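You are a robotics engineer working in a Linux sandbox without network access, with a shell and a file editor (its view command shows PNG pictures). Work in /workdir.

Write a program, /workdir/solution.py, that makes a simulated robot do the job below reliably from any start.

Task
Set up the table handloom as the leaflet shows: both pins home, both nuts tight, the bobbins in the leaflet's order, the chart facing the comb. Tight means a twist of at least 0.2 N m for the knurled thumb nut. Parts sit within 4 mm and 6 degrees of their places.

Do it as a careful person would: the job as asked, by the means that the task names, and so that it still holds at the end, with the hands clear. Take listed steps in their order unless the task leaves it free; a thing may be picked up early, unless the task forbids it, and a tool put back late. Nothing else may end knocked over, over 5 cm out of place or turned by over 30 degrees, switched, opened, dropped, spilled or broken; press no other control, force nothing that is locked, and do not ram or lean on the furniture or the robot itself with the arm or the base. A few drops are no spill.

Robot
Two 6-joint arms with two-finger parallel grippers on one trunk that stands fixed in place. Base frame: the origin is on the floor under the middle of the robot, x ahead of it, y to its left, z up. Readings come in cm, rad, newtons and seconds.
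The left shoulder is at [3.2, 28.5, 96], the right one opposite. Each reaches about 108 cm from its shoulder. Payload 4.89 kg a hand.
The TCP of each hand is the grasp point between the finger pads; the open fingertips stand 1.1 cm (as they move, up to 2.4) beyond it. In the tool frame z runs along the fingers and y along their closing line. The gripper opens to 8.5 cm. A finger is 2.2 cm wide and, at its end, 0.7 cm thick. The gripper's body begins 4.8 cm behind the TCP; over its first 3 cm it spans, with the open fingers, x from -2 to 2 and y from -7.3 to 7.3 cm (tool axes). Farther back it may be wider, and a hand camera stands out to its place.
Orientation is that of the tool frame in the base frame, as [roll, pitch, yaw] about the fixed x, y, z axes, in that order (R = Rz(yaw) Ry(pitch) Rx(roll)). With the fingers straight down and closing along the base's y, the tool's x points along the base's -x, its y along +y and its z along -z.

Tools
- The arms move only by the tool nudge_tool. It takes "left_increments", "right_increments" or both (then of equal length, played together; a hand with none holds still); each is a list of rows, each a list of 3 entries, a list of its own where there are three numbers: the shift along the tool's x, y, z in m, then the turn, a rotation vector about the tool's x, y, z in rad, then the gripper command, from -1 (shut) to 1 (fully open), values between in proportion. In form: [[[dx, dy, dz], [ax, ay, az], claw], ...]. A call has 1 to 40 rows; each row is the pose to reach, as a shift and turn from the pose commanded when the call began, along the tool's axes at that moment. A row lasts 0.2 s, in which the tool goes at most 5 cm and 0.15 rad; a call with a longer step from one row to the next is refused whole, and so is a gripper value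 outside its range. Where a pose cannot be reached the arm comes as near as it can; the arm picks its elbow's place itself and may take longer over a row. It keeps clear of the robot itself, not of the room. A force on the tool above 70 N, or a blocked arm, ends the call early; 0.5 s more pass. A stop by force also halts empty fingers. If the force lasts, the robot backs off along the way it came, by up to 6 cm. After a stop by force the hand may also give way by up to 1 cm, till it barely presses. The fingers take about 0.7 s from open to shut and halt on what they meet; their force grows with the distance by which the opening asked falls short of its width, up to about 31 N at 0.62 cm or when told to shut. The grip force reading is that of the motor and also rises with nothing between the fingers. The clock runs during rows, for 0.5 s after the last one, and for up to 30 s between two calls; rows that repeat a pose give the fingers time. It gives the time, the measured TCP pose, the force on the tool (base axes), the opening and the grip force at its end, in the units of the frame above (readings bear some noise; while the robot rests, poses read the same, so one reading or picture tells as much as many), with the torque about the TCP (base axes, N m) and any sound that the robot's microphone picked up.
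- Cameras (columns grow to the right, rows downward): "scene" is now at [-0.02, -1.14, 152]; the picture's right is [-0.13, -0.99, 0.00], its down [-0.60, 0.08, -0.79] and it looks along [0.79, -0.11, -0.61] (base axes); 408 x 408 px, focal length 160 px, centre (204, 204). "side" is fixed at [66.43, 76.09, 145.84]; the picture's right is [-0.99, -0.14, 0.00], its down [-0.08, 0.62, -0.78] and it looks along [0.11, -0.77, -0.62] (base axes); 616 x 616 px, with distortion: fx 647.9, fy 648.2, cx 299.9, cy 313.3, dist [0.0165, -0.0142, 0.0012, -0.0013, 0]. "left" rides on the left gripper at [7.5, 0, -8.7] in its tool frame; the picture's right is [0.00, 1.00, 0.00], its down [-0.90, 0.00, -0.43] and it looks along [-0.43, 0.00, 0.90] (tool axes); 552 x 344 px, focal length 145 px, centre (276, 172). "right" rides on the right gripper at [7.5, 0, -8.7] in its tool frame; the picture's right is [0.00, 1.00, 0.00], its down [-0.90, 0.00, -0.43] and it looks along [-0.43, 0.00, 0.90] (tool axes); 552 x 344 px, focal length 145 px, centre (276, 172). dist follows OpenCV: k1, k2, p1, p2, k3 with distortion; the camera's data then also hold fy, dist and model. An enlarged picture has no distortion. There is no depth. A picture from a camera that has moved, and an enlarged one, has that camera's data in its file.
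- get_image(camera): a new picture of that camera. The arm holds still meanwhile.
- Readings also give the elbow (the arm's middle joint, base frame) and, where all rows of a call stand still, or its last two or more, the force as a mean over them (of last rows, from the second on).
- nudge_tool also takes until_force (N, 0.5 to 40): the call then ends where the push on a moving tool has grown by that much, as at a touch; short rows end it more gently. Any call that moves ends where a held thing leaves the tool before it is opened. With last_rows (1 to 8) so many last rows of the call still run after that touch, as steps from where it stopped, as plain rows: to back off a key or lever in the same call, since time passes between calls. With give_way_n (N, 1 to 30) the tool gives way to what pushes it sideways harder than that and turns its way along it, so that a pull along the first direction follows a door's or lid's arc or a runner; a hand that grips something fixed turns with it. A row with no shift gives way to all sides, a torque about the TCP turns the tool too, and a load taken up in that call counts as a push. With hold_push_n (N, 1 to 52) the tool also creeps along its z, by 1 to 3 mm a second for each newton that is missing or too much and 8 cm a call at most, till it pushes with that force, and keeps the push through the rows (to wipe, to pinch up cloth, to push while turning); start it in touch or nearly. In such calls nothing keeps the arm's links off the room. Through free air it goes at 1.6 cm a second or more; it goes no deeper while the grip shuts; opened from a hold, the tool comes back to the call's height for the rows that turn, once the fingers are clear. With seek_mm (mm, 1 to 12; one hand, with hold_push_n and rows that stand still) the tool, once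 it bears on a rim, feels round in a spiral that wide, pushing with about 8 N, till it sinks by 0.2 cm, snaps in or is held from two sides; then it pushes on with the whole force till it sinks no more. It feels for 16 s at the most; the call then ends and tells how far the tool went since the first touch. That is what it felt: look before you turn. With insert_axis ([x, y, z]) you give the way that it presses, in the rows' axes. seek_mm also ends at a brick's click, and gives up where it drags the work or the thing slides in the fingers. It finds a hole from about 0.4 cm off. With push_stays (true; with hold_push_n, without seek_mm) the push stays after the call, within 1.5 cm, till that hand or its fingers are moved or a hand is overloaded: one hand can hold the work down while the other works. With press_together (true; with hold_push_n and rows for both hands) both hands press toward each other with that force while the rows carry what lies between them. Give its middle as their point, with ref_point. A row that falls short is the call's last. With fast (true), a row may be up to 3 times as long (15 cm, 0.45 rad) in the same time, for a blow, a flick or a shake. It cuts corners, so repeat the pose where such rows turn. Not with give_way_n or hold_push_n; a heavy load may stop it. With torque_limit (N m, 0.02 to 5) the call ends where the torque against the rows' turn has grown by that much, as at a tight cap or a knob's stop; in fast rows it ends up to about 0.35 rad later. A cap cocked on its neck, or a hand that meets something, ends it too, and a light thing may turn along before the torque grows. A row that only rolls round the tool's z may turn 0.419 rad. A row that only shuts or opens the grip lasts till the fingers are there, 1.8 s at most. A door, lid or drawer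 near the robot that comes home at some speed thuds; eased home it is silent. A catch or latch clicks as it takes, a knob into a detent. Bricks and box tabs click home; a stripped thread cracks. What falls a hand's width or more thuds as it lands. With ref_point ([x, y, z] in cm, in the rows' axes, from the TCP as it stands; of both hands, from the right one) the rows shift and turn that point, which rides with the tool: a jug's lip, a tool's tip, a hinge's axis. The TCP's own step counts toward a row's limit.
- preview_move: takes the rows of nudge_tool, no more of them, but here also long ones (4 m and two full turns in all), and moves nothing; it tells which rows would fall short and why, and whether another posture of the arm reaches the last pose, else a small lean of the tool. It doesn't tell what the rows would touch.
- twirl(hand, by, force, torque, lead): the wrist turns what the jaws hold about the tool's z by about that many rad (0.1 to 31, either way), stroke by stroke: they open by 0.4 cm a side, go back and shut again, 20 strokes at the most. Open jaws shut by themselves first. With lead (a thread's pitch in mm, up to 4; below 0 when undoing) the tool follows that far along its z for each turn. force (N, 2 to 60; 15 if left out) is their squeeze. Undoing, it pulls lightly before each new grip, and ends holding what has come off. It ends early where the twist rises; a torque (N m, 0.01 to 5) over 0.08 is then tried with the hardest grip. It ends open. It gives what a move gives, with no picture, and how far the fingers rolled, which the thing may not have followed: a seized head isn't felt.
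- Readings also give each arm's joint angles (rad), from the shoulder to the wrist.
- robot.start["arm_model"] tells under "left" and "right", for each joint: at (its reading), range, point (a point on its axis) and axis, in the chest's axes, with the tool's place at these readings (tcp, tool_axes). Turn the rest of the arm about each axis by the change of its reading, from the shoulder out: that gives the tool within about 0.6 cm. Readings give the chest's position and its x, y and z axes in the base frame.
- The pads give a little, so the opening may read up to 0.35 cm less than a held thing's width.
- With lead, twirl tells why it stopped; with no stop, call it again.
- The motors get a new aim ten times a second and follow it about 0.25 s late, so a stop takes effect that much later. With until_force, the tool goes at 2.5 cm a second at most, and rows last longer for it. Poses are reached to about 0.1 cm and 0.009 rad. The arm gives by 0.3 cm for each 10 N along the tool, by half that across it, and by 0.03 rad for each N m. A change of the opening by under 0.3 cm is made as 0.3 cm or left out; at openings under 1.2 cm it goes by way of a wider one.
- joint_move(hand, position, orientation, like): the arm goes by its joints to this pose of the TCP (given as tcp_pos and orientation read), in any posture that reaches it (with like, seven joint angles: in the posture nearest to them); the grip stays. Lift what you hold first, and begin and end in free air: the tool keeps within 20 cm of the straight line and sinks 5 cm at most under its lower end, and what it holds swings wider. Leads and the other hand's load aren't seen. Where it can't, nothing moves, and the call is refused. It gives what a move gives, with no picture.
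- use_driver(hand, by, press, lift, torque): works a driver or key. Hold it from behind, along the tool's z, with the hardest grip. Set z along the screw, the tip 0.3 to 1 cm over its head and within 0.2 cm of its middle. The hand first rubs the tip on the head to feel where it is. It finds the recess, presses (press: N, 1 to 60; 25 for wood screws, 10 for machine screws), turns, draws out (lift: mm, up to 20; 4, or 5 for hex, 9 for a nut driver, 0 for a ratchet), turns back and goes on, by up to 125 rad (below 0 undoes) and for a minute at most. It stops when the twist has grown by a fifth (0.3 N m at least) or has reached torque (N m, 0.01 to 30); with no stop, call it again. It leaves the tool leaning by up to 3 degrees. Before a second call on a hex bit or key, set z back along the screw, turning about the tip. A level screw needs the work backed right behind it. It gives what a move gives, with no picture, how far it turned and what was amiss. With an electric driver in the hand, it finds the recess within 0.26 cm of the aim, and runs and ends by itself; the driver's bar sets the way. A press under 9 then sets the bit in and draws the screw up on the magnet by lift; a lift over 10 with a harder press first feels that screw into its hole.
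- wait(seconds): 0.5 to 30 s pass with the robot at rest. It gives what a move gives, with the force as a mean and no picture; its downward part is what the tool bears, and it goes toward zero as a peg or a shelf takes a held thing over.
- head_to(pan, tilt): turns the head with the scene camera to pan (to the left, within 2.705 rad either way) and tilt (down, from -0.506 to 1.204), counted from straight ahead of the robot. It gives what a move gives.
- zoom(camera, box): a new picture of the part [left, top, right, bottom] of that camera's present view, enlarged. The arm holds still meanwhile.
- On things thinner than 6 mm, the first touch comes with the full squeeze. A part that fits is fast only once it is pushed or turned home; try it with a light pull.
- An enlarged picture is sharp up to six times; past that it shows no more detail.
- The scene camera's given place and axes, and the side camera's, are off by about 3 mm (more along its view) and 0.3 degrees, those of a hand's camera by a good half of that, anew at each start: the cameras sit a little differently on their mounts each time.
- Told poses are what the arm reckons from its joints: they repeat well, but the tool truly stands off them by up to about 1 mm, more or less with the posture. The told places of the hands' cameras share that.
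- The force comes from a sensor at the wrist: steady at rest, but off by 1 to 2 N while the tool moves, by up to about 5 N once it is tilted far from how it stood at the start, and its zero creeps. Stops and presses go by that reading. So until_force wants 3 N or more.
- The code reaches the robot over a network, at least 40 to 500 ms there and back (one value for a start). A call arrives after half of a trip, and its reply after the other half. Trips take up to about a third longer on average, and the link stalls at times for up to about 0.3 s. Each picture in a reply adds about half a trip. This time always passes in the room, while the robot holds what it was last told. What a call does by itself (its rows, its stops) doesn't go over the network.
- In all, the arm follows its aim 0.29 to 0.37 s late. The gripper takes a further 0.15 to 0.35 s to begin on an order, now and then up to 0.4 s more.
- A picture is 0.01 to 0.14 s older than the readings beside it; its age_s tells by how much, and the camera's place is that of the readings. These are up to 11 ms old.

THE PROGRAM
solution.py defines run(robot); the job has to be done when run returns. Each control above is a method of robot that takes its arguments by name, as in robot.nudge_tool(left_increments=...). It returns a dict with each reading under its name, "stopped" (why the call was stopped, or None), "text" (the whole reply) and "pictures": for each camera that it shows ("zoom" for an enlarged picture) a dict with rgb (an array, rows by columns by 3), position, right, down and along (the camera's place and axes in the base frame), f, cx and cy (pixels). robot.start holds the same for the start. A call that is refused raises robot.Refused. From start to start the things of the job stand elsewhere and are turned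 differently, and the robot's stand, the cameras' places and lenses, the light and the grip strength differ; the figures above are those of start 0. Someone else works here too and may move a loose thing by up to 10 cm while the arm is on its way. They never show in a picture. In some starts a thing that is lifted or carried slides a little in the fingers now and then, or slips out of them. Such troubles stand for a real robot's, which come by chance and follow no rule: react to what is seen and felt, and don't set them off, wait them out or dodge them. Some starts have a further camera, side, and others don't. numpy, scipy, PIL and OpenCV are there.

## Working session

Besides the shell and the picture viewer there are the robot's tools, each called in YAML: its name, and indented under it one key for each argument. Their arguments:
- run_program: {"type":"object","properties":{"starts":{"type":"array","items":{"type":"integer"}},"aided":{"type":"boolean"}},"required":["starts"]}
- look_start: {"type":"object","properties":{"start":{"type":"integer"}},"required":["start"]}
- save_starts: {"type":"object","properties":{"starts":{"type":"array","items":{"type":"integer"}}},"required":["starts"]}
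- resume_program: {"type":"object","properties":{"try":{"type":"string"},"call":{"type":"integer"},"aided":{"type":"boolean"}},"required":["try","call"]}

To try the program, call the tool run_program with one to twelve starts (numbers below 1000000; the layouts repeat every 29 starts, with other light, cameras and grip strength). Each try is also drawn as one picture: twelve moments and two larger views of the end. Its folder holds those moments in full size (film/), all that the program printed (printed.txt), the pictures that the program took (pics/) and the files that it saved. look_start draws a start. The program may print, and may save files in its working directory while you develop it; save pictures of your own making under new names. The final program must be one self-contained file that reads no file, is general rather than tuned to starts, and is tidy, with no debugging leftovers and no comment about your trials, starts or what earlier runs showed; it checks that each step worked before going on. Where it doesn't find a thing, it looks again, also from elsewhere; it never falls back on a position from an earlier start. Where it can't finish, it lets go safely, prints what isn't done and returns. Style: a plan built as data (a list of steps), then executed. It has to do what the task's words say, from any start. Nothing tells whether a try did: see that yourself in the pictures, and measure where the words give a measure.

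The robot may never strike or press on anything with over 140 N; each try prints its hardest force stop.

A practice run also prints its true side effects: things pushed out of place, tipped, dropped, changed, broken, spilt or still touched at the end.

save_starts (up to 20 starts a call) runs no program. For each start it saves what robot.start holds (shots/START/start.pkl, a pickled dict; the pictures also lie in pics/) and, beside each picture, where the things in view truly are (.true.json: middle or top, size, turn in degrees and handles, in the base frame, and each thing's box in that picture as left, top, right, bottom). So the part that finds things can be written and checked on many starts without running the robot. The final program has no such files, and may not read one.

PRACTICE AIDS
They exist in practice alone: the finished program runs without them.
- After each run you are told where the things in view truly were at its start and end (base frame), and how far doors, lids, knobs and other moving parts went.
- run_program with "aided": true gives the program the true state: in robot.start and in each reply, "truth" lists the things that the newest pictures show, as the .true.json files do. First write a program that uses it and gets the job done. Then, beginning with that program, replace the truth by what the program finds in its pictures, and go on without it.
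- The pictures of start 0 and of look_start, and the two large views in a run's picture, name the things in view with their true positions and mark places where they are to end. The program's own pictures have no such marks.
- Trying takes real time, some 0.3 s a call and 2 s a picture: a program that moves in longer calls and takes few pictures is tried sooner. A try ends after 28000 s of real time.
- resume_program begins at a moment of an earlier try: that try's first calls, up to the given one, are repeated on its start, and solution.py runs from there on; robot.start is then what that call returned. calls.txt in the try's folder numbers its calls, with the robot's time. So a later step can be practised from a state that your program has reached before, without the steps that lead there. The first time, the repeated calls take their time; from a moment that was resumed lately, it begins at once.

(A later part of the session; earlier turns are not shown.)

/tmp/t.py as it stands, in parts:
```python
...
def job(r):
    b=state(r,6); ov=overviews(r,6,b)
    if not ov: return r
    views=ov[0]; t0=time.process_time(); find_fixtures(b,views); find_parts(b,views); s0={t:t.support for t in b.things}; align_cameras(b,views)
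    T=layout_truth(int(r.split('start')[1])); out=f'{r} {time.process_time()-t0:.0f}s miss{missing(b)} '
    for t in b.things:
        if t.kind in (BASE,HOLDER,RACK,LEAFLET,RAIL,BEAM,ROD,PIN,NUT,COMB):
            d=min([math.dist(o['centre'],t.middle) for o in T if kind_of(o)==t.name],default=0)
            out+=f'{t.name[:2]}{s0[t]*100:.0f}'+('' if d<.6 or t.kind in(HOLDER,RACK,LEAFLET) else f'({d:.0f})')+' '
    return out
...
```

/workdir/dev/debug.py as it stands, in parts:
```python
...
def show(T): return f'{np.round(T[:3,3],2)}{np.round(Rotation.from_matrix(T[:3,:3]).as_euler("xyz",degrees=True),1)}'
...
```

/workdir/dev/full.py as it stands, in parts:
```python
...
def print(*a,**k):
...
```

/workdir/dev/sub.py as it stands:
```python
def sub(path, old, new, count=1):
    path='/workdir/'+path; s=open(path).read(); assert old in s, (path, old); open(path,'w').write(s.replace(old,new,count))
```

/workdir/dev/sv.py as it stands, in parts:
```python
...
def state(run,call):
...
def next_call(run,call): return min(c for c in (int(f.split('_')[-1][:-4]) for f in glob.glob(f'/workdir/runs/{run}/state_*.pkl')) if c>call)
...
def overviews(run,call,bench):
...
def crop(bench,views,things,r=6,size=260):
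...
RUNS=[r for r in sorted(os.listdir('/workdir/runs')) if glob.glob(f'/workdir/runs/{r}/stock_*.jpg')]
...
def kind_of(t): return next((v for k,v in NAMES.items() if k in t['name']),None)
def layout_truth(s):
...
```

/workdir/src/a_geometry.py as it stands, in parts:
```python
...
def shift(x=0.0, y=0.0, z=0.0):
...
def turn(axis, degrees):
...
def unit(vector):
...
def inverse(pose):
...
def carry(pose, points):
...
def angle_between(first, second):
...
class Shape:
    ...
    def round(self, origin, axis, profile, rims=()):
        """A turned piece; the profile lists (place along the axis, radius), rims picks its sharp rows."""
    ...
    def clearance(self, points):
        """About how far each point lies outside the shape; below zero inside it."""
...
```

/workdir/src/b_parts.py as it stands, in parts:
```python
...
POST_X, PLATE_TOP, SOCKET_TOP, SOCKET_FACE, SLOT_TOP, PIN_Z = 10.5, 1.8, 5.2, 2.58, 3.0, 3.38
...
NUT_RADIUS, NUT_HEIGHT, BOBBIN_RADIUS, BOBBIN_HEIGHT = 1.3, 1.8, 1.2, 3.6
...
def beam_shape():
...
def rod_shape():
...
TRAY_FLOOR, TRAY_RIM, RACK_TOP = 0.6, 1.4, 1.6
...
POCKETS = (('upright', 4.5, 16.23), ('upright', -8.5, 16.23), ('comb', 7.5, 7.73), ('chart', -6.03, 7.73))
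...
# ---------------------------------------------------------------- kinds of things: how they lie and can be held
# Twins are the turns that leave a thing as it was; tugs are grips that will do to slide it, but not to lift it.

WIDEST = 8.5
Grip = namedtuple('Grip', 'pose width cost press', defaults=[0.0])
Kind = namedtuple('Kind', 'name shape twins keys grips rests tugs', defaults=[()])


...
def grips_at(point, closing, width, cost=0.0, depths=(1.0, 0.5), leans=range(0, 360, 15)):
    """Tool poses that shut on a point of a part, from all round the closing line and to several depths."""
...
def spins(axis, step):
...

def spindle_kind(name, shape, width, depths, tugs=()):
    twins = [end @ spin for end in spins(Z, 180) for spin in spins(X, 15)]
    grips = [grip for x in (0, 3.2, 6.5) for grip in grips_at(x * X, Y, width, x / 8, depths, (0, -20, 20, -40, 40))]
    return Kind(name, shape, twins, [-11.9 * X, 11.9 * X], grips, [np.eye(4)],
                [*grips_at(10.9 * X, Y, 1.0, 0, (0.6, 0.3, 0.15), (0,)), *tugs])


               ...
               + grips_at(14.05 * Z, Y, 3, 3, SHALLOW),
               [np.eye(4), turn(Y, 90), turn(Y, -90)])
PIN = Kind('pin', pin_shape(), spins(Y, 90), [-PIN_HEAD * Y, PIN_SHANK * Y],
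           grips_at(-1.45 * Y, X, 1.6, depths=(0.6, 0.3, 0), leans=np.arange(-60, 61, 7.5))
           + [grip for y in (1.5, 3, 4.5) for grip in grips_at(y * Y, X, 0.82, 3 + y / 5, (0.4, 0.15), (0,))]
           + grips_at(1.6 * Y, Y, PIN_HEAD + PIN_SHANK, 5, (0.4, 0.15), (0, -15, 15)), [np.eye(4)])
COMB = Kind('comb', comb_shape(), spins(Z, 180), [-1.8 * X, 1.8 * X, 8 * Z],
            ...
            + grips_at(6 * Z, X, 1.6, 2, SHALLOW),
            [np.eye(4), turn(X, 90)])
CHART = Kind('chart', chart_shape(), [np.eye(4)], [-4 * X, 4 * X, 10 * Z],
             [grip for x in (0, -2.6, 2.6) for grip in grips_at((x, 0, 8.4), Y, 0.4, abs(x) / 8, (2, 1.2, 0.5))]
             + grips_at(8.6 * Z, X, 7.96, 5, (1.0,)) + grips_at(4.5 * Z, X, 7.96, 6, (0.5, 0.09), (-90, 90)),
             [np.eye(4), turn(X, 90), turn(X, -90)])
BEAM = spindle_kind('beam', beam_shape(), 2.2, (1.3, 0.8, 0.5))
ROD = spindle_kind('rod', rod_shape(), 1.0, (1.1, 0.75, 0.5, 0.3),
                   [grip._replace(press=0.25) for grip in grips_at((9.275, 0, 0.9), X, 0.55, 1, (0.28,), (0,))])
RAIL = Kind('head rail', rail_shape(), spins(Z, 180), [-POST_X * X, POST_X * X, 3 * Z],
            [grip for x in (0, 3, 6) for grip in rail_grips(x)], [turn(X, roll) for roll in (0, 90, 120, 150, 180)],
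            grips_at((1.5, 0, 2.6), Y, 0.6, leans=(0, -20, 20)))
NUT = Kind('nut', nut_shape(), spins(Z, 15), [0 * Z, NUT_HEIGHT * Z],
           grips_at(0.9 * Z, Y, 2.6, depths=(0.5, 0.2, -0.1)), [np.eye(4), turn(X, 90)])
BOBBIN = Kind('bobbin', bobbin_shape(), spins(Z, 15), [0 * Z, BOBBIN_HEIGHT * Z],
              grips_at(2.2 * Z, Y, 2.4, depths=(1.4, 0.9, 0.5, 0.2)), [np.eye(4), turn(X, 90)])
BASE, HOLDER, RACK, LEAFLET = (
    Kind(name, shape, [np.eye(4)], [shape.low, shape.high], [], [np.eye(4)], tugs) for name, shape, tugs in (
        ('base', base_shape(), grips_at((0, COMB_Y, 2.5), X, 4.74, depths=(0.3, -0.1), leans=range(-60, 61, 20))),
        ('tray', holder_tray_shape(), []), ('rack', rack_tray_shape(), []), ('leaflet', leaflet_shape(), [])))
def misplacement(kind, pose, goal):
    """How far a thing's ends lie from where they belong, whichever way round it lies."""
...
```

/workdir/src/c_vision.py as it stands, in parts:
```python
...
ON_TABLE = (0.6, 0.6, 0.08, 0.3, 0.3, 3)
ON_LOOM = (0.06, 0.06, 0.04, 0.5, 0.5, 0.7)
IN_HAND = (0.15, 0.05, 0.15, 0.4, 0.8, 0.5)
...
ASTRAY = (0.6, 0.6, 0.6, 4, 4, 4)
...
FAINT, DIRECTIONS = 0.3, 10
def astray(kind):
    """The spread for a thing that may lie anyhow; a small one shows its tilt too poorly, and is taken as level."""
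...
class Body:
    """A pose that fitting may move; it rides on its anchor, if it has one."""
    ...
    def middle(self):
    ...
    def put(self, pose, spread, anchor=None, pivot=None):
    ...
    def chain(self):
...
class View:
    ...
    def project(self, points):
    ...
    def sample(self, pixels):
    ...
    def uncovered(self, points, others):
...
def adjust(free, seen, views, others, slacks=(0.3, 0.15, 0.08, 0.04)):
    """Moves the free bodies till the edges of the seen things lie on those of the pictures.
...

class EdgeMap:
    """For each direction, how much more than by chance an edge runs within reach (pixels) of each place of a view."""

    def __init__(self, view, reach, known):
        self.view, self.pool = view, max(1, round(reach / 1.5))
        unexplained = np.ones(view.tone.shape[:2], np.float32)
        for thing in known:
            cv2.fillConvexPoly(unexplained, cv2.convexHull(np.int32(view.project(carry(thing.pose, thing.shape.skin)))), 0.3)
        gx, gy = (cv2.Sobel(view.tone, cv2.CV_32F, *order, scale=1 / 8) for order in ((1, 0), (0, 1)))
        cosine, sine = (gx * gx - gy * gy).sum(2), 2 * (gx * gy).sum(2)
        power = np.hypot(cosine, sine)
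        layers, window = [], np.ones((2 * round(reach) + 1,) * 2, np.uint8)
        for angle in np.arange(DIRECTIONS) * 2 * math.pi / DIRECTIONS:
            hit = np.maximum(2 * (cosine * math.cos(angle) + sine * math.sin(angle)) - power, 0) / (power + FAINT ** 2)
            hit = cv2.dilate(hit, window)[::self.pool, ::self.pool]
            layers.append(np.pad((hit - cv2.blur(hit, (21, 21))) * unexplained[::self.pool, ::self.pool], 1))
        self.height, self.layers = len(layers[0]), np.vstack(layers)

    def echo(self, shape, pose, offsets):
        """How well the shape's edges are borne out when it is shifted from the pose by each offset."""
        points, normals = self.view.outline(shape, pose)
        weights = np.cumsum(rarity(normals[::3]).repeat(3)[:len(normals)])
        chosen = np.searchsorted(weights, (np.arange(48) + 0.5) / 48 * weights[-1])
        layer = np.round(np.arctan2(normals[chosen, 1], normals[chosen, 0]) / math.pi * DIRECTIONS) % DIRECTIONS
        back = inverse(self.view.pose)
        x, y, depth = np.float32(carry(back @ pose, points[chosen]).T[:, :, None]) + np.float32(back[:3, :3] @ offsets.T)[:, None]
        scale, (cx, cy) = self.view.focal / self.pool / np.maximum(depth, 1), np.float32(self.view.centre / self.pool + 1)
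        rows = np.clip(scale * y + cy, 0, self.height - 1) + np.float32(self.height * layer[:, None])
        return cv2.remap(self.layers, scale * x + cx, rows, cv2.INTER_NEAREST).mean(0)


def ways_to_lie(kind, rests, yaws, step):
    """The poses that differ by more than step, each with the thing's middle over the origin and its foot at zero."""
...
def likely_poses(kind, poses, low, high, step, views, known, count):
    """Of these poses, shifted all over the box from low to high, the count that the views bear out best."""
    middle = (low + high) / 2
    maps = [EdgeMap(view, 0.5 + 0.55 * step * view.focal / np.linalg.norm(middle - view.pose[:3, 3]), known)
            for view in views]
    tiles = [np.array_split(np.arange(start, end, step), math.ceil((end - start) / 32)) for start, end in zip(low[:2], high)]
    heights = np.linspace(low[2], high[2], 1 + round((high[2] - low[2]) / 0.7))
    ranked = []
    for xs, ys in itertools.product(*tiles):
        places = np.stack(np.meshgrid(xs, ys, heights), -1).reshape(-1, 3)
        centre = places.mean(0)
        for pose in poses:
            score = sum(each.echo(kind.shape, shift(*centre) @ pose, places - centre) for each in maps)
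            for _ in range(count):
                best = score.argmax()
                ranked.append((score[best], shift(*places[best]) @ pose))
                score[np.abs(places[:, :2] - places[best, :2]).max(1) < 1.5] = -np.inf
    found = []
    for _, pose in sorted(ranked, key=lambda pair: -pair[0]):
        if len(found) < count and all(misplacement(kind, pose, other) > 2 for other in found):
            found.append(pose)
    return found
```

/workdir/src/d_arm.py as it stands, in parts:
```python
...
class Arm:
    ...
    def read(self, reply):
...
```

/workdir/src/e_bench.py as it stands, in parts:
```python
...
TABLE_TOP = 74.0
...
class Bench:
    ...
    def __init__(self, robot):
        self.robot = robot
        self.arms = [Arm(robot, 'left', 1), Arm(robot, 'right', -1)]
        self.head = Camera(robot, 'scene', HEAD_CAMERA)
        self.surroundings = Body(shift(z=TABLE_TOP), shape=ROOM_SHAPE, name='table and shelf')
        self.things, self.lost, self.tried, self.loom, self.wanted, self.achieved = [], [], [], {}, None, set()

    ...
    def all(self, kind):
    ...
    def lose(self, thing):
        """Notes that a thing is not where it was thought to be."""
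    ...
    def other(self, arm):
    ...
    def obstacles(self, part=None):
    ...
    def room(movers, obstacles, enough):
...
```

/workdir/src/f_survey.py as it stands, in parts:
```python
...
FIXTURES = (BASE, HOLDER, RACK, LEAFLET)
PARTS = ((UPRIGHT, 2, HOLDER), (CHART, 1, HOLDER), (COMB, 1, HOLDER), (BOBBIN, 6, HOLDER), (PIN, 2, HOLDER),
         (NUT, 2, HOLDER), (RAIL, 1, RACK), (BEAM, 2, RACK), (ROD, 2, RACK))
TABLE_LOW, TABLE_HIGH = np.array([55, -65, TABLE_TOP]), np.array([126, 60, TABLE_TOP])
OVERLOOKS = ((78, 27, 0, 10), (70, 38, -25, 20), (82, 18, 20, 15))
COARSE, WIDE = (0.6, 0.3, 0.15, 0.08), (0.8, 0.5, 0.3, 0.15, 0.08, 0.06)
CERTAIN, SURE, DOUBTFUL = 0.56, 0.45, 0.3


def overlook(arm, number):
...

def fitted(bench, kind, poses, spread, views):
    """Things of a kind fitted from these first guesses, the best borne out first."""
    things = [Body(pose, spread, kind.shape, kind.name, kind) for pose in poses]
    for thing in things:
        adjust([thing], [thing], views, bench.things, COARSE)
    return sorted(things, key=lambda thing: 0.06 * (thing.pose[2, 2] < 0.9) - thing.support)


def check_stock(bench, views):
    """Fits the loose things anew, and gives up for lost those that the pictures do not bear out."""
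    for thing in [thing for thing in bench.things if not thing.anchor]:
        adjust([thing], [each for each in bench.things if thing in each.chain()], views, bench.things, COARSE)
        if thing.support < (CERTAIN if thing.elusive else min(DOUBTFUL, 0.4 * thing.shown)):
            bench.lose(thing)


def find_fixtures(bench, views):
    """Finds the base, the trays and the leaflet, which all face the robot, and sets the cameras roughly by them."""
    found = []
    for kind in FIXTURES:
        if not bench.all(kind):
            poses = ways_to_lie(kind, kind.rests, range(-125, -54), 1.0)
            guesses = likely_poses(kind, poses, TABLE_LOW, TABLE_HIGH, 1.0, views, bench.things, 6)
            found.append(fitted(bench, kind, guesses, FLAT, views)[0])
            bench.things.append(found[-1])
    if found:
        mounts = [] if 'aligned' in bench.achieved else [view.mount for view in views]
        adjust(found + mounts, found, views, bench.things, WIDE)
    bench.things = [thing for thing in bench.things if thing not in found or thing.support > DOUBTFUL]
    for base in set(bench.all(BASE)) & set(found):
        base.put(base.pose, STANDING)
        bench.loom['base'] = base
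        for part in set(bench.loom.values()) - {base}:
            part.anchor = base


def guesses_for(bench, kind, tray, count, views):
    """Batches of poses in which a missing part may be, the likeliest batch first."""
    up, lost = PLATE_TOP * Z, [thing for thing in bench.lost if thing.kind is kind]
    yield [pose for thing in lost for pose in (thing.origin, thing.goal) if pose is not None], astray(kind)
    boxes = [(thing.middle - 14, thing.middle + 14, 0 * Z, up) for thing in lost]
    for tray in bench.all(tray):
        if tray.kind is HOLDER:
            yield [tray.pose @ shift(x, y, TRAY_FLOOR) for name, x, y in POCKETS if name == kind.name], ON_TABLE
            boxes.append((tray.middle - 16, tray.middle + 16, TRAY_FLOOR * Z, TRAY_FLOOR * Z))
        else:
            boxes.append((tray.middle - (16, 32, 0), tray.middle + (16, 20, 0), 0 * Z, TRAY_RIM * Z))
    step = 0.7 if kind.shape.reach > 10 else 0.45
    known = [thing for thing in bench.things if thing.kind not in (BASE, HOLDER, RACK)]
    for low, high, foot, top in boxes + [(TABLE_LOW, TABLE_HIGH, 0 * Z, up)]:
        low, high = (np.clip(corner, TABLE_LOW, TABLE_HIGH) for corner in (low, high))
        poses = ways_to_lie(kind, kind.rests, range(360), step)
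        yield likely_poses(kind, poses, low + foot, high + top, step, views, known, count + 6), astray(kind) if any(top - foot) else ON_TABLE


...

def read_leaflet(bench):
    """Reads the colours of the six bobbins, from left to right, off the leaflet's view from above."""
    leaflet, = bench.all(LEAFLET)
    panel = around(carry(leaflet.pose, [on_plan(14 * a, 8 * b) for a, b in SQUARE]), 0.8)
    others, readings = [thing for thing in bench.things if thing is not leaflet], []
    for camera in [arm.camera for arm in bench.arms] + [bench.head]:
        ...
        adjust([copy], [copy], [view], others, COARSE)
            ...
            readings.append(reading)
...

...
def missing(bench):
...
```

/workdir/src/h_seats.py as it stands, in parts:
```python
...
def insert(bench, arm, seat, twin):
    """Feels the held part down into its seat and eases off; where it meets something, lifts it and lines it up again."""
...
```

View /tmp/o.png

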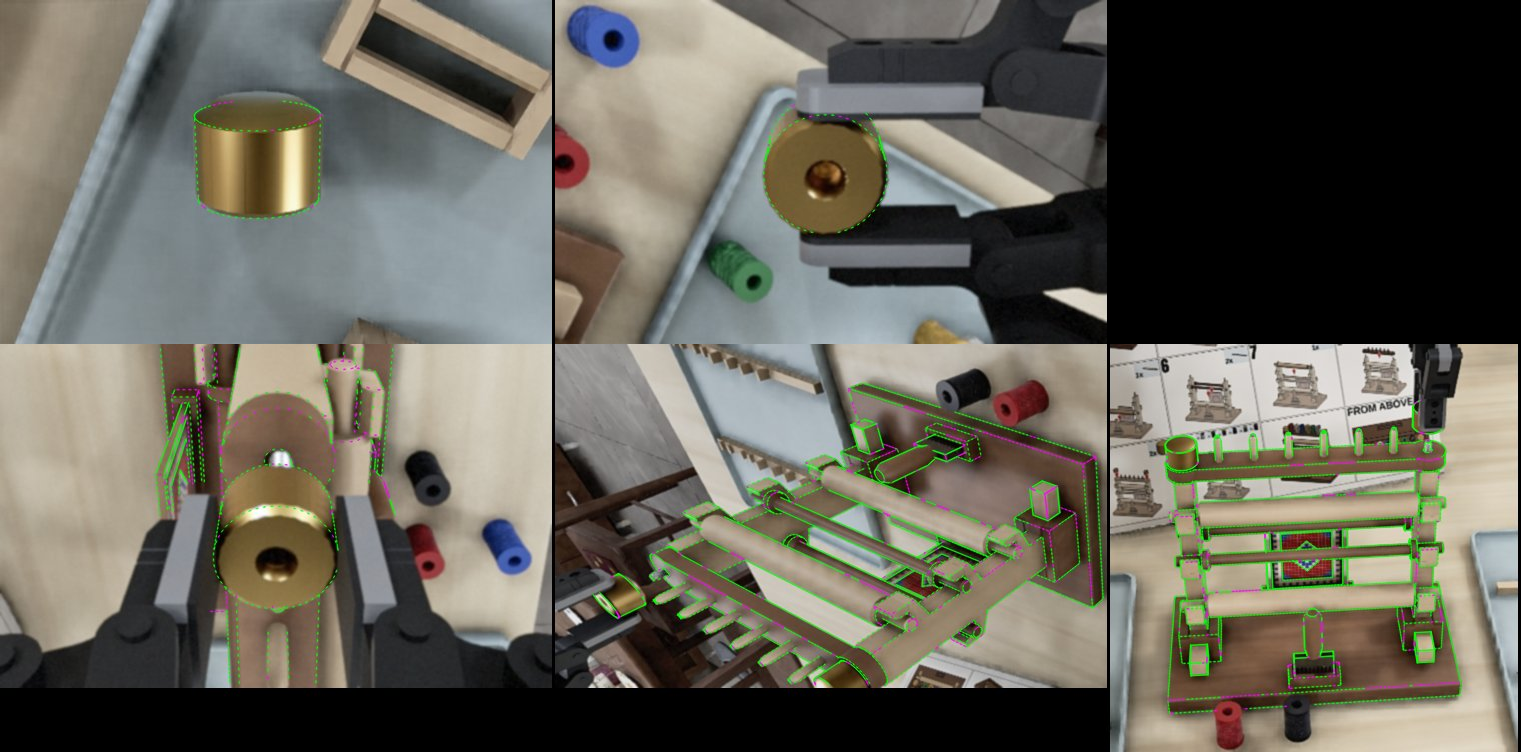

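```bash
cd /workdir && pkill -f dev/s6.py; python3 - <<'EOF'
import sys; sys.path.insert(0,'dev')
from sub import sub
# kinds carry their tints
sub('src/b_parts.py',"""# Twins are the turns that leave a thing as it was; tugs are grips that will do to slide it, but not to lift it.
""","""# Twins are the turns that leave a thing as it was; tugs are grips that will do to slide it, but not to lift it.
# Tints are those of its stuff, from full light to shade.
""")
sub('src/b_parts.py',"""Kind = namedtuple('Kind', 'name shape twins keys grips rests tugs', defaults=[()])
""","""Kind = namedtuple('Kind', 'name shape twins keys grips rests tints tugs', defaults=[(), ()])
PALE_WOOD = ((0.04, 0.07), (0.08, 0.12), (0.13, 0.18))
DARK_WOOD = ((0.16, 0.13), (0.22, 0.2))
BRASS = ((0.15, 0.35), (0.18, 0.44))
""")
sub('src/b_parts.py',"def spindle_kind(name, shape, width, depths, tugs=()):","def spindle_kind(name, shape, tints, width, depths, tugs=()):")
sub('src/b_parts.py',"grips, [np.eye(4)],\n                [*grips_at","grips, [np.eye(4)], tints,\n                [*grips_at")
sub('src/b_parts.py',"[np.eye(4), turn(Y, 90), turn(Y, -90)])","[np.eye(4), turn(Y, 90), turn(Y, -90)], PALE_WOOD)")
sub('src/b_parts.py',"(0, -15, 15)), [np.eye(4)])","(0, -15, 15)), [np.eye(4)], PALE_WOOD)")
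sub('src/b_parts.py',"            [np.eye(4), turn(X, 90)])\nCHART","            [np.eye(4), turn(X, 90)], DARK_WOOD)\nCHART")
sub('src/b_parts.py',"beam_shape(), 2.2,","beam_shape(), PALE_WOOD, 2.2,")
sub('src/b_parts.py',"rod_shape(), 1.0,","rod_shape(), DARK_WOOD, 1.0,")
sub('src/b_parts.py',"            grips_at((1.5, 0, 2.6)","            DARK_WOOD, grips_at((1.5, 0, 2.6)")
sub('src/b_parts.py',"depths=(0.5, 0.2, -0.1)), [np.eye(4), turn(X, 90)])","depths=(0.5, 0.2, -0.1)), [np.eye(4), turn(X, 90)], BRASS)")
sub('src/b_parts.py',"[], [np.eye(4)], tugs) for","[], [np.eye(4)], (), tugs) for")
sub('src/c_vision.py',"""class EdgeMap:
    \"\"\"For each direction, how much more than by chance an edge runs within reach (pixels) of each place of a view.\"\"\"

    def __init__(self, view, reach, known):
""","""def tint_of(tone):
    return -np.diff(np.log(tone), axis=-1)


def stain(tint, tints):
    \"\"\"From 0 to 1, how much farther a tint lies from the nearest of these than light and camera account for.\"\"\"
    distances = [np.linalg.norm(tint - np.float32(each), axis=-1) for each in tints] or [0 * tint[..., 0]]
    return np.clip((np.min(distances, axis=0) - 0.05) / 0.12, 0, 1)


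class EdgeMap:
    \"\"\"For each direction, how much more than by chance an edge runs within reach (pixels) of each place of a view.

    A last layer counts against the places that have none of the tints sought.\"\"\"

    def __init__(self, view, reach, known, tints):
""")
sub('src/c_vision.py',"""        self.height, self.layers =""","""        stains = cv2.erode(stain(tint_of(view.tone), tints), window)
        layers.append(-np.pad(stains[::self.pool, ::self.pool], 1, constant_values=0.5 * bool(tints)))
        self.height, self.layers =""")
sub('src/c_vision.py',"""        back = inverse(self.view.pose)
        x, y, depth = np.float32(carry(back @ pose, points[chosen]).T""","""        points, layer = np.vstack([points[chosen], shape.core[:10]]), np.r_[layer, [DIRECTIONS] * 10]
        back = inverse(self.view.pose)
        x, y, depth = np.float32(carry(back @ pose, points).T""")
sub('src/c_vision.py',"np.linalg.norm(middle - view.pose[:3, 3]), known)\n","np.linalg.norm(middle - view.pose[:3, 3]), known, kind.tints)\n")
sub('src/c_vision.py',"misplacement(kind, pose, other) > 2 for","misplacement(kind, pose, other) > min(2, 0.5 * kind.shape.reach) for")
s=open('src/f_survey.py').read()
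a=s.index('def fitted('); b=s.index('def find_fixtures(')
s=s[:a]+'''def fitted(bench, kind, poses, spread, views):
    """Things of a kind fitted from these first guesses, the best borne out first."""
    things = [Body(pose, spread, kind.shape, kind.name, kind) for pose in poses]
    for thing in things:
        adjust([thing], [thing], views, bench.things, COARSE)
    return sorted(things, key=lambda thing: -thing.support)


def check_stock(bench, views):
    """Fits the loose things anew; gives up for lost those that the pictures do not bear out or that eluded a hand."""
    for thing in [thing for thing in bench.things if not thing.anchor]:
        adjust([thing], [each for each in bench.things if thing in each.chain()], views, bench.things, COARSE)
        if thing.elusive:
            bench.eluded.append(thing)
        if thing.elusive or thing.support < min(DOUBTFUL, 0.4 * thing.shown):
            bench.lose(thing)


'''+s[b:]
a=s.index('def guesses_for('); b=s.index('def read_leaflet(')
s=s[:a]+'''def housings(bench, kind):
    """The poses that a part has in a pocket of the tray, or in a seat to which a lost one was on its way."""
    pockets = [tray.pose @ shift(x, y, TRAY_FLOOR) for tray in bench.all(HOLDER) for name, x, y in POCKETS if name == kind.name]
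    return pockets + [thing.goal for thing in bench.lost if thing.kind is kind and thing.goal is not None]


def as_sought(bench, kind):
    """The kind, and if it has no tints of its own, with those of its lost bobbins."""
    lost = [thing.colour[:2] for thing in bench.lost if thing.kind is kind is BOBBIN]
    return kind._replace(tints=lost) if lost and bench.wanted is not None else kind


def guesses_for(bench, kind, tray, count, views):
    """Batches of poses in which a missing part may be, the likeliest batch first."""
    lost = [thing for thing in bench.lost if thing.kind is kind]
    known = [pose for thing in lost for pose in (thing.origin, thing.pose) if pose is not None]
    yield known + housings(bench, kind), astray(kind) if lost else ON_TABLE
    boxes = [(thing.middle - 14, thing.middle + 14, 0, PLATE_TOP) for thing in lost]
    for tray in bench.all(tray):
        if tray.kind is HOLDER:
            boxes.append((tray.middle - 16, tray.middle + 16, TRAY_FLOOR, TRAY_FLOOR))
        else:
            boxes.append((tray.middle - (16, 32, 0), tray.middle + (16, 20, 0), 0, TRAY_RIM))
    step = 0.7 if kind.shape.reach > 10 else 0.45
    poses = ways_to_lie(kind, kind.rests, range(360), step)
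    for low, high, foot, top in boxes + [(TABLE_LOW, TABLE_HIGH, 0, PLATE_TOP)]:
        low, high = (np.clip(corner, TABLE_LOW, TABLE_HIGH) + height * Z for corner, height in ((low, foot), (high, top)))
        others = [thing for thing in bench.things if thing.kind not in (BASE, HOLDER, RACK)]
        guesses = likely_poses(as_sought(bench, kind), poses, low, high, step, views, others, count + 6)
        yield guesses, astray(kind) if top > foot else ON_TABLE


def is_plausible(bench, part):
    """Whether a part in this pose would have something under it, and be housed or sunk into nothing."""
    others = [thing for thing in [bench.surroundings] + bench.things if thing.kind is not RACK or part.shape.reach < 10]
    if any(math.dist(carry(pose, part.shape.middle), part.middle) < 1 for pose in housings(bench, part.kind)):
        others = bench.all(part.kind)
    elif bench.room([(part.shape, shift(z=-1) @ part.pose)], bench.obstacles(), 0.2) >= 0.2:
        return False
    poses = [(other.shape, inverse(other.pose) @ part.pose) for other in others]
    return all(min(shape.room(part.shape, pose, 0), shape.clearance(carry(pose, part.shape.core)).min()) > -SUNK
               for shape, pose in poses)


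def hue(view, points, others):
    """The colour that a view shows at those of the points that nothing covers: two tints and a lightness."""
    points = points[view.uncovered(points, others)]
    if len(points) < 8:
        return np.full(3, np.nan)
    tone = np.median(view.sample(view.project(points)), axis=0)
    return np.r_[tint_of(tone), 0.4 * np.log(tone).mean()]


def ring(radius):
    return np.array([radius * carry(spin, X) for spin in spins(Z, 20)])


def turn_right_way(bench, part, views):
    """Turns the model of a chart or a nut over if its print or its hole is seen on the other side; tells whether."""
    def facing(view, normal):
        return unit(view.pose[:3, 3] - part.middle) @ part.pose[:3, :3] @ normal

    def is_printed(view, side):
        field = carry(part.pose, [(x, 0, z) for x in np.arange(-2.5, 3, 0.5) for z in np.arange(3, 9, 0.5)])
        return np.std(tint_of(view.sample(view.project(field)))[..., 0]) > 0.1

    def is_bored(view, side):
        end = NUT_HEIGHT * (side < 0) * Z
        inner, outer = (hue(view, carry(part.pose, end + ring(radius)), others)[2] for radius in (0.22, 0.8))
        return None if np.isnan(inner + outer) else outer - inner > 0.06

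    if part.kind not in (CHART, NUT):
        return False
    normal, is_marked, axis = (-Y, is_printed, Z) if part.kind is CHART else (-Z, is_bored, X)
    others = [thing for thing in bench.things if thing is not part]
    for view in sorted(views, key=lambda each: -abs(facing(each, normal))):
        side = facing(view, normal)
        if abs(side) > 0.25 and (marked := is_marked(view, side)) is not None:
            if marked != (side > 0):
                flip = shift(*part.shape.middle) @ turn(axis, 180) @ shift(*-part.shape.middle)
                part.local, part.prior = part.local @ flip, part.prior @ flip
            return marked != (side > 0)
    return False


def appraise(bench, part, views):
    """Notes a candidate's colour, and gives its support, less for a wrong colour and for having eluded a hand."""
    colours = [hue(view, carry(part.pose, part.shape.core), bench.things) for view in views]
    if np.isnan(colours).all():
        return 0.0
    part.colour = np.nanmedian(colours, axis=0)
    eluded = sum(thing.kind is part.kind and math.dist(thing.middle, part.middle) < 2 for thing in bench.eluded)
    return part.support - 0.4 * stain(part.colour[:2], as_sought(bench, part.kind).tints) - 0.06 * min(eluded, 2)


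def enlist(bench, candidates, least, views):
    """Counts the best of the (merit, part) candidates to the things on the bench, till there are enough of each kind."""
    for merit, part in sorted(candidates, key=lambda pair: 0.04 * (pair[1].pose[2, 2] < 0.9) - pair[0]):
        if merit > least and part.kind.name in missing(bench) and is_plausible(bench, part):
            turn_right_way(bench, part, views)
            bench.things.append(part)


def find_parts(bench, views):
    """Searches ever farther for the missing parts; short of a certain find, takes the best that there is."""
    searches, candidates = [(kind, guesses_for(bench, kind, tray, count, views)) for kind, count, tray in PARTS], []
    while batches := [(kind, batch) for kind, search in searches if kind.name in missing(bench) and (batch := next(search, None))]:
        found = [part for kind, batch in batches for part in fitted(bench, kind, *batch, views) if part.support > SURE]
        candidates += [(appraise(bench, part, views), part) for part in found]
        enlist(bench, candidates, CERTAIN, views)
    enlist(bench, candidates, SURE, views)


'''+s[b:]
s=s.replace("np.array([55, -65, TABLE_TOP])","np.array([55, -75, TABLE_TOP])").replace("CERTAIN, SURE, DOUBTFUL = 0.56, 0.45, 0.3\n","CERTAIN, SURE, DOUBTFUL = 0.56, 0.45, 0.3\nSUNK = 0.33\n")
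open('src/f_survey.py','w').write(s)
sub('src/e_bench.py',"self.things, self.lost, self.tried, self.loom, self.wanted, self.achieved = [], [], [], {}, None, set()","self.things, self.lost, self.eluded, self.tried = [], [], [], []\n        self.loom, self.wanted, self.achieved = {}, None, set()")
EOF
sed -i 's/^    b=state(r,6); ov=overviews(r,6,b)/    b=state(r,6); ov=overviews(r,6,b)/' /tmp/t.py; cp /tmp/t.py dev/s8.py
OMP_NUM_THREADS=1 OPENBLAS_NUM_THREADS=1 timeout 575 python3 dev/s8.py
```

```text
021_start204 28s miss[] ba66 tr56 ra55 le81 co69 nu79 be78 nu78 he75 pi74 ro73(4) pi72 be66 ro57 
021_start205 35s miss['rod'] ba69 tr55 ra61 le78 co69 nu79 nu75 be72 pi70 pi69 he68 ro67(9) be64 
021_start207 30s miss[] ba68 tr45 ra53 le80 co64 nu78 he72 be72 ro73 be71 nu70 pi69 ro68(14) pi62 
021_start208 29s miss[] ba65 tr51 ra57 le77 co68 nu75 nu75 ro75 pi73 pi71 be69 be69 ro64(9) he62 
021_start209 38s miss[] ba67 tr46 ra59 le74 co62 nu76 nu75 ro68 he68 pi67 be62 ro60(4) pi60 be60 
021_start211 32s miss[] ba68 tr49 ra52 le63 co68 nu79 pi74 be74 he73 nu72 pi72 be71 ro70 ro68(13) 
021_start212 46s miss['rod'] ba65 tr53 ra57 le78 co67 nu79 nu75 he69 pi68 ro67(11) pi65 be64 be62 
021_start213 37s miss['rod'] ba58 tr47 ra50 le83 co64 nu70 nu67 he65 pi62 ro61 pi61 be60 be60 
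021_start214 28s miss[] ba69 tr48 ra59 le78 co69 nu81 nu79 pi70 he69 ro69 be68 pi68 be64 ro63(4) 
021_start215 38s miss['rod'] ba66 tr52 ra53 le74 co67 nu75 nu73 he68 ro66(13) pi66 be66 pi65 be63 
021_start216 30s miss['beam'] ba66 tr49 ra51 le69 co70 nu79 nu76 ro75 be75 he75 ro71(4) pi66 pi63 
021_start223 23s miss[] ba67 tr47 ra59 le77 co65 nu78 nu74 he70 pi70 pi65 ro65 be63 be59 ro58(9) 
022_start304 26s miss['rod'] ba68 tr55 ra61 le77 co69 nu84 nu81 he73 be71 ro70(14) pi68 be67 pi66 
022_start305 26s miss['rod'] ba63 tr51 ra54 le73 co69 nu78 nu74 he66 pi64 pi64 ro63(12) be61 be61 
022_start306 48s miss[] ba67 tr54 ra60 le76 co68 nu80 nu72 he65 ro63 be58 pi58 pi57 be56 ro49(9) 
022_start307 22s miss[] ba62 tr53 ra57 le73 co68 nu77 pi75 pi74 be74 nu72 ro70 be68 ro67(12) he65 
022_start308 25s miss[] ba68 tr50 ra59 le69 co60 nu76 ro72 he71 be71 nu67 be65 ro63(4) pi62 pi60 
022_start309 33s miss['rod'] ba71 tr53 ra62 le71 co73 nu80 nu79 he73 ro71(11) be67 pi65 pi64 be64 
022_start311 27s miss[] ba69 tr54 ra55 le72 co74 nu77 nu77 pi74 pi70 be67 be66 he66 ro63(8) ro59 
022_start312 30s miss['rod'] ba66 tr50 ra57 le71 co67 nu77 nu77 pi75 pi72 he69 be65 ro65 be59 
022_start313 25s miss[] ba65 tr51 ra47 le77 co71 nu78 pi76 pi74 nu74 ro74 be72 ro70(9) be70 he69 
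022_start314 27s miss[] ba71 tr52 ra62 le62 co68 nu81 he73 nu71 ro68(12) be67 pi66 pi66 be63 ro69 
022_start315 24s miss[] ba65 tr46 ra51 le82 co60 nu76 nu74 be73 ro72 pi71 ro71(12) pi68 he67 be66 
022_start316 23s miss[] ba69 tr47 ra57 le75 co65 nu78 nu72 he71 be70 ro69 be65 pi65 pi63 ro63(11) 
028_start317 28s miss[] ba66 tr51 ra58 le75 co68 pi77 nu76 pi75 nu75 he73 ro72 be67 be62 ro60(9) 
028_start318 30s miss[] ba67 tr51 ra52 le77 co64 nu79 nu78 ro73(9) be72 ro71 he69 pi68 pi65 be45 
028_start319 26s miss[] ba69 tr49 ra57 le77 co71 nu78 nu72 he72 pi70 pi70 ro69 be65 ro65(10) be64 
028_start320 31s miss['beam'] ba65 tr51 ra58 le75 co66 nu79 nu76 ro72 pi70 pi70 ro67(4) he65 be61 
028_start321 26s miss[] ba69 tr50 ra56 le80 co67 nu80 nu72 pi68 he68 ro67(9) be64 pi64 be63 ro61 
028_start322 25s miss[] ba69 tr47 ra57 le71 co65 nu79 nu73 pi68 be67 ro67(7) he64 ro64 pi63 be61 
028_start323 25s miss[] ba69 tr50 ra58 le71 co66 nu80 nu79 pi75 pi74 be74 ro71(14) he71 be71 ro70 
028_start324 23s miss[] ba62 tr52 ra58 le80 co73 nu80 be76 pi76 nu73 ro73(9) be73 pi72 ro71 he71 
028_start325 23s miss[] ba68 tr50 ra53 le78 co74 nu82 nu81 ro77 be76 ro76(4) pi75 he74 pi73 be68 
028_start326 25s miss[] ba68 tr46 ra56 le71 co60 nu78 nu72 pi69 pi66 he70 be62 ro62(14) ro59 be58 
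028_start340 25s miss[] ba70 tr48 ra58 le75 co75 nu83 nu78 pi75 pi70 ro70(8) he69 ro65 be64 be64 
028_start342 34s miss[] ba67 tr54 ra56 le72 co66 pi75 nu73 nu71 pi70 he66 be64 ro64 be60 ro47(8) 
```

```bash
cd /workdir && cat >> dev/sv.py <<'EOF'
def depths(b,t):
    out={}
    for o in [b.surroundings]+b.things:
        if o is not t:
            p=inverse(o.pose)@t.pose; d=min(o.shape.room(t.shape,p,.5),o.shape.clearance(carry(p,t.shape.core)).min())
            if d<-.1: out[o.name[:5]]=round(float(d),2)
    return out
CANDS=[]; _appraise=appraise
def appraise(b,t,v):
    m=_appraise(b,t,v); CANDS.append((m,t)); return m
def rejected(b,least=.5):
    return [f'\n     x {t.name} m{m:.2f} s{t.support:.2f}/{t.shown:.1f} {t.middle.round(1)} tilt{angle_between(t.pose[:3,2],Z):.0f} {t.colour} {depths(b,t)}' for m,t in sorted(CANDS,key=lambda p:-p[0]) if m>least and t not in b.things and not any(o.kind is t.kind and math.dist(o.middle,t.middle)<1 for o in b.things)]
EOF
cat > dev/s8.py <<'EOF'
exec(open('/workdir/dev/sv.py').read())
from multiprocessing import Pool
def job(r):
    b=state(r,6); ov=overviews(r,6,b); CANDS.clear()
    views=ov[0]; t0=time.process_time(); find_fixtures(b,views); find_parts(b,views)
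    out=f'{r[-3:]} {time.process_time()-t0:.0f}s {missing(b) or ""} '+' '.join(f'{t.name[:2]}{t.support*100:.0f}' for t in b.things if t.kind in(RAIL,BEAM,ROD,PIN))
    out+=' '+' '.join(f'{t.name[:2]}{k}{d}' for t in b.things[4:] for k,d in depths(b,t).items() if d<-.2 and not (k=='rack' and t.shape.reach>10))
    return out+''.join(rejected(b,.55))
with Pool(2) as p:
    for o in p.imap(job,[r for r in RUNS if r[:3] in('021','022','028') and (len(sys.argv)<2 or r[-3:] in sys.argv)]): print(o,flush=True)
EOF
OMP_NUM_THREADS=1 OPENBLAS_NUM_THREADS=1 timeout 575 python3 dev/s8.py 205 212 213 215 216 304 305 306 309 312 318 320 342 317
```

```text
205 28s ['rod'] be72 pi70 pi69 he68 ro67 be64 
     x head rail m0.71 s0.71/6.8 [ 80.6 -22.   74.8] tilt179 [0.19 0.16 0.94] {'table': -1.05, 'rack': -0.28, 'head ': -0.59}
     x rod m0.70 s0.70/7.0 [ 85.2 -46.3  74.9] tilt4 [0.2  0.17 0.94] {'table': -0.56, 'rack': -0.39}
     x rod m0.70 s0.70/6.9 [ 85.2 -46.3  74.9] tilt4 [0.19 0.17 0.94] {'table': -0.56, 'rack': -0.38}
212 34s ['rod'] he69 pi68 ro67 pi65 be64 be62 
     x rod m0.77 s0.77/7.2 [ 92.3 -54.3  75. ] tilt4 [0.19 0.16 0.94] {'table': -0.43, 'rack': -0.42}
     x rod m0.77 s0.77/7.3 [ 92.3 -54.3  75. ] tilt3 [0.19 0.17 0.94] {'table': -0.43, 'rack': -0.41}
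     x head rail m0.69 s0.69/7.0 [ 87.5 -29.2  74.9] tilt170 [0.17 0.15 0.95] {'table': -0.98, 'rack': -0.28, 'head ': -0.6}
213 28s ['rod'] he65 pi62 ro61 pi61 be60 be60 
     x head rail m0.64 s0.64/6.3 [ 72.4 -31.2  75.2] tilt169 [0.19 0.16 0.86] {'table': -0.67, 'rack': -0.3, 'head ': -0.59}
     x rod m0.60 s0.60/4.8 [ 70.  -60.4  74.6] tilt10 [0.18 0.15 0.88] {'table': -0.45}
215 36s ['rod'] he68 ro66 pi66 be66 pi65 be63 
     x head rail m0.71 s0.71/6.8 [ 79.6 -28.1  74.9] tilt171 [0.14 0.13 0.93] {'table': -0.94, 'rack': -0.28, 'head ': -0.6}
     x rod m0.69 s0.69/6.8 [ 80.7 -56.7  74.4] tilt11 [0.13 0.11 0.95] {'table': -0.6}
     x rod m0.66 s0.66/6.9 [ 80.6 -56.7  74.4] tilt1 [0.13 0.11 0.95] {'table': -0.62}
     x beam m0.55 s0.55/5.8 [ 80.6 -55.8  74.8] tilt2 [0.1  0.11 0.93] {'table': -0.33}
216 30s ['beam'] ro75 be75 he75 ro71 pi66 pi63 
     x head rail m0.80 s0.80/6.4 [ 74.6 -28.1  75. ] tilt176 [0.17 0.15 0.93] {'table': -0.81, 'rack': -0.2, 'head ': -0.6}
304 30s ['rod'] he73 be71 ro70 pi68 be67 pi66 
     x rod m0.64 s0.64/6.6 [ 79.5 -47.2  74.3] tilt2 [0.18 0.15 0.94] {'table': -0.69}
     x rod m0.62 s0.62/6.6 [ 79.5 -47.2  74.3] tilt1 [0.18 0.14 0.94] {'table': -0.67}
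     x head rail m0.56 s0.56/6.9 [ 78.7 -17.1  75.4] tilt153 [0.2  0.17 0.94] {'table': -0.33, 'rack': -0.29, 'head ': -0.6}
305 31s ['rod'] he66 pi64 pi64 ro63 be61 be61 
     x rod m0.62 s0.62/6.5 [ 73.9 -50.5  74.7] tilt3 [0.18 0.14 0.84] {'table': -0.5}
     x rod m0.61 s0.61/6.5 [ 74.  -50.5  74.7] tilt6 [0.18 0.14 0.84] {'table': -0.49}
     x beam m0.58 s0.58/5.9 [ 74.4 -38.6  76. ] tilt4 [0.12 0.12 0.86] {'rack': -0.62, 'rod': -0.97}
306 56s  he65 ro63 be58 pi58 pi57 be56 ro49 
     x head rail m0.65 s0.65/6.8 [ 78.  -29.9  75. ] tilt168 [0.17 0.16 0.92] {'table': -0.81, 'rack': -0.29, 'head ': -0.6}
     x rod m0.61 s0.61/6.4 [ 82.5 -58.5  74.6] tilt2 [0.17 0.15 0.89] {'table': -0.64, 'rod': -0.47}
     x rod m0.60 s0.60/6.7 [ 82.5 -58.4  74.6] tilt2 [0.17 0.15 0.9 ] {'table': -0.64, 'rod': -0.47}
     x bobbin m0.56 s0.56/5.1 [81.  -8.2 75.9] tilt90 [0.25 0.2  0.68] {'base': -0.83}
     x bobbin m0.56 s0.56/5.1 [81.  -8.2 75.9] tilt90 [0.21 0.18 0.76] {'base': -0.83}
309 31s ['rod'] he73 ro71 be67 pi65 pi64 be64 
     x rod m0.69 s0.69/6.7 [ 82.3 -48.4  74.3] tilt2 [0.16 0.13 0.93] {'table': -0.71}
     x rod m0.68 s0.68/6.7 [ 82.3 -48.4  74.3] tilt1 [0.16 0.13 0.93] {'table': -0.71}
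312 32s ['rod'] pi75 pi72 he69 be65 ro65 be59 
     x rod m0.69 s0.69/7.0 [ 82.6 -50.5  74.4] tilt1 [0.15 0.15 0.99] {'table': -0.67}
     x rod m0.69 s0.69/7.0 [ 82.6 -50.5  74.4] tilt1 [0.15 0.15 0.99] {'table': -0.67}
317 31s  pi77 pi75 he73 ro72 be67 be62 ro60 rotable-0.22
318 32s  ro73 be72 ro71 he69 pi68 pi65 be45 betable-0.32
     x head rail m0.72 s0.72/6.8 [ 81.  -20.7  74.9] tilt179 [0.17 0.15 0.86] {'table': -0.97, 'rack': -0.3, 'head ': -0.6}
320 32s ['beam'] ro72 pi70 pi70 ro67 he65 be61 
     x beam m0.68 s0.68/5.8 [ 82.  -50.3  74.7] tilt6 [0.07 0.11 1.02] {'table': -0.5}
     x beam m0.68 s0.68/5.9 [ 82.  -50.3  74.7] tilt7 [0.07 0.11 1.02] {'table': -0.49}
342 33s  pi75 pi70 he66 be64 ro64 be60 ro47 
     x rod m0.65 s0.65/6.4 [ 81.4 -62.4  74.7] tilt1 [0.19 0.16 0.89] {'table': -0.4}
     x rod m0.65 s0.65/6.3 [ 81.4 -62.4  74.7] tilt1 [0.19 0.16 0.89] {'table': -0.4}
     x head rail m0.64 s0.64/6.8 [ 79.9 -32.1  74.8] tilt170 [0.2  0.17 0.92] {'table': -1.03, 'rack': -0.3, 'head ': -0.59}
```

```bash
cd /workdir && python3 - <<'EOF'
import sys; sys.path.insert(0,'dev')
from sub import sub
sub('src/f_survey.py','''def fitted(bench, kind, poses, spread, views):
    """Things of a kind fitted from these first guesses, the best borne out first."""
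    things = [Body(pose, spread, kind.shape, kind.name, kind) for pose in poses]
    for thing in things:
        adjust([thing], [thing], views, bench.things, COARSE)
''','''def depth_under_ground(bench, thing):
    """How far a thing reaches under the top of the table or the floor of a tray."""
    points = carry(thing.pose, thing.shape.skin)
    feet, ground = points * (1, 1, 0) + (TABLE_TOP + TRAY_FLOOR / 2) * Z, np.full(len(points), TABLE_TOP)
    for tray in bench.all(HOLDER) + bench.all(RACK):
        ground += TRAY_FLOOR * (tray.shape.clearance(carry(inverse(tray.pose), feet)) < -0.25)
    return (ground - points[:, 2]).max()


def settle(bench, thing, views):
    """Fits a loose thing; a part that sinks into the ground in this is set on it and fitted again."""
    adjust([thing], [each for each in bench.things if thing in each.chain()] or [thing], views, bench.things, COARSE)
    if thing.kind not in FIXTURES and (depth := depth_under_ground(bench, thing)) > 0.2:
        thing.put(shift(z=depth) @ thing.pose, ON_GROUND)
        adjust([thing], [thing], views, bench.things, COARSE)
        thing.put(thing.pose, astray(thing.kind))


def fitted(bench, kind, poses, spread, views):
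    """Things of a kind fitted from these first guesses, the best borne out first."""
    things = [Body(pose, spread, kind.shape, kind.name, kind) for pose in poses]
    for thing in things:
        settle(bench, thing, views)
''')
sub('src/f_survey.py',"""        adjust([thing], [each for each in bench.things if thing in each.chain()], views, bench.things, COARSE)
        if thing.elusive:""","""        settle(bench, thing, views)
        if thing.elusive:""")
sub('src/c_vision.py',"ON_LOOM =","ON_GROUND = (0.6, 0.6, 0.02, 0.3, 0.3, 3)\nON_LOOM =")
EOF
OMP_NUM_THREADS=1 OPENBLAS_NUM_THREADS=1 timeout 575 python3 dev/s8.py 205 212 213 215 216 304 305 306 309 312 318 320 342 317 325 326 340
```

```text
205 25s  be72 pi70 pi69 he68 ro67 ro67 be64 
212 31s  he69 pi68 ro67 ro67 pi65 be64 be62 
213 30s  he65 pi62 ro61 pi61 be60 be60 ro56 
215 32s  he68 ro66 pi66 be66 pi65 be63 ro60 
216 30s  ro75 be75 he75 ro71 pi66 pi63 be55 
304 24s  he73 be71 ro70 pi68 be67 pi66 ro63 
305 31s  he66 pi64 pi64 ro63 be61 be61 ro55 
     x beam m0.58 s0.58/5.9 [ 74.4 -38.6  76. ] tilt4 [0.12 0.12 0.86] {'rack': -0.62, 'rod': -0.97}
306 57s  he65 ro63 be58 pi58 pi57 be56 ro51 
     x bobbin m0.56 s0.56/5.1 [81.  -8.2 75.9] tilt90 [0.25 0.2  0.68] {'base': -0.83}
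     x bobbin m0.56 s0.56/5.1 [81.  -8.2 75.9] tilt90 [0.21 0.18 0.76] {'base': -0.83}
309 27s  he73 ro71 ro67 be67 pi65 pi64 be64 
312 26s  pi75 pi72 he69 be65 ro65 ro64 be59 
317 26s  pi77 pi75 he73 ro72 be67 ro63 be62 
318 30s ['beam'] ro73 be72 ro71 he69 pi68 pi65 
320 31s  ro72 pi70 pi70 ro67 he65 be61 be47 
325 27s  ro77 be76 ro76 pi75 he74 pi73 be68 
326 27s  pi69 pi66 he70 be62 ro62 ro59 be58 
340 25s  pi75 pi70 he69 ro65 be64 ro64 be64 cotray-0.21 uptray-0.28 uptray-0.25
342 31s  pi75 pi70 he66 be64 ro64 be60 ro48 
```

```bash
cd /workdir && cat > /tmp/t2.py <<'EOF'
exec(open('/workdir/dev/sv.py').read())
rows=[]
for r,kind in(('028_start318',BEAM),('028_start320',BEAM),('028_start342',ROD)):
    b=state(r,6); views=overviews(r,6,b)[0]; find_fixtures(b,views); CANDS.clear(); find_parts(b,views)
    e=state(r,next_call(r,6)); o=min(e.all(kind),key=lambda t:t.middle[1]); print(show(o.pose),o.support,[show(v.mount.pose) for v in views],show(e.head.mount.pose))
    print([ (t['centre'],t['tilt']) for t in layout_truth(int(r[-3:])) if kind_of(t)==kind.name])
    t=fitted(b,kind,[o.pose],ASTRAY,views)[0] if 0 else None
    b.things=[x for x in b.things if math.dist(x.middle,o.middle)>2]
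    t=fitted(b,kind,[o.pose],ASTRAY,views)[0]; print('  ',show(t.pose),t.support)
    rows+=crop(b,views,[t],3,500)
cv2.imwrite('/tmp/o.png',np.vstack(rows)[...,::-1])
EOF
python3 /tmp/t2.py
```

```text
[ 73.29 -51.82  75.06][  6.1  -0.  161.3] 0.7191676330751062 ['[-0.12 -0.08 -0.13][-0.3  0.   0.2]', '[-0.11  0.04  0.12][-0.2  0.1  0.1]', '[-0.2  -0.33  0.13][-0.2 -0.3  0.5]'] [-0.14  0.16  0.04][-0.  -0.2  0.5]
[([74.5, -29.0, 76.7], 0), ([73.3, -51.7, 75.1], 0)]
   [ 73.4  -51.65  75.2 ][  2.    0.2 161.3] 0.6284053815114021
[ 81.8  -50.38  75.04][ 7.  -0.4  1.1] 0.607242597045276 ['[-0.13  0.17  0.04][-0.4  0.4  0.3]', '[-0.26 -0.15 -0.24][-0.1 -0.2  0. ]', '[ 0.66 -0.27  0.04][-0.1 -0.   0.1]'] [0.46 0.13 0.04][0.  0.1 0.1]
[([81.7, -50.4, 75.1], 0), ([82.9, -33.8, 76.7], 0)]
   [ 81.77 -49.98  75.18][13.3  0.6  2.4] 0.46993908161148124
[ 81.39 -62.5   74.84][ 0.   0.2 17.4] 0.6938552716857808 ['[ 0.17 -0.13 -0.1 ][-0.5  0.1  0.1]', '[0.08 0.23 0.18][ 0.   0.1 -0. ]', '[ 0.12 -0.47 -0.92][-0.3  0.1  0. ]'] [ 0.18  0.31 -0.41][ 0.1  0.1 -0. ]
[([78.7, -53.5, 76.1], 0)]
   [ 81.35 -62.1   75.04][-0.3  1.  16.3] 0.4786923070424444
```

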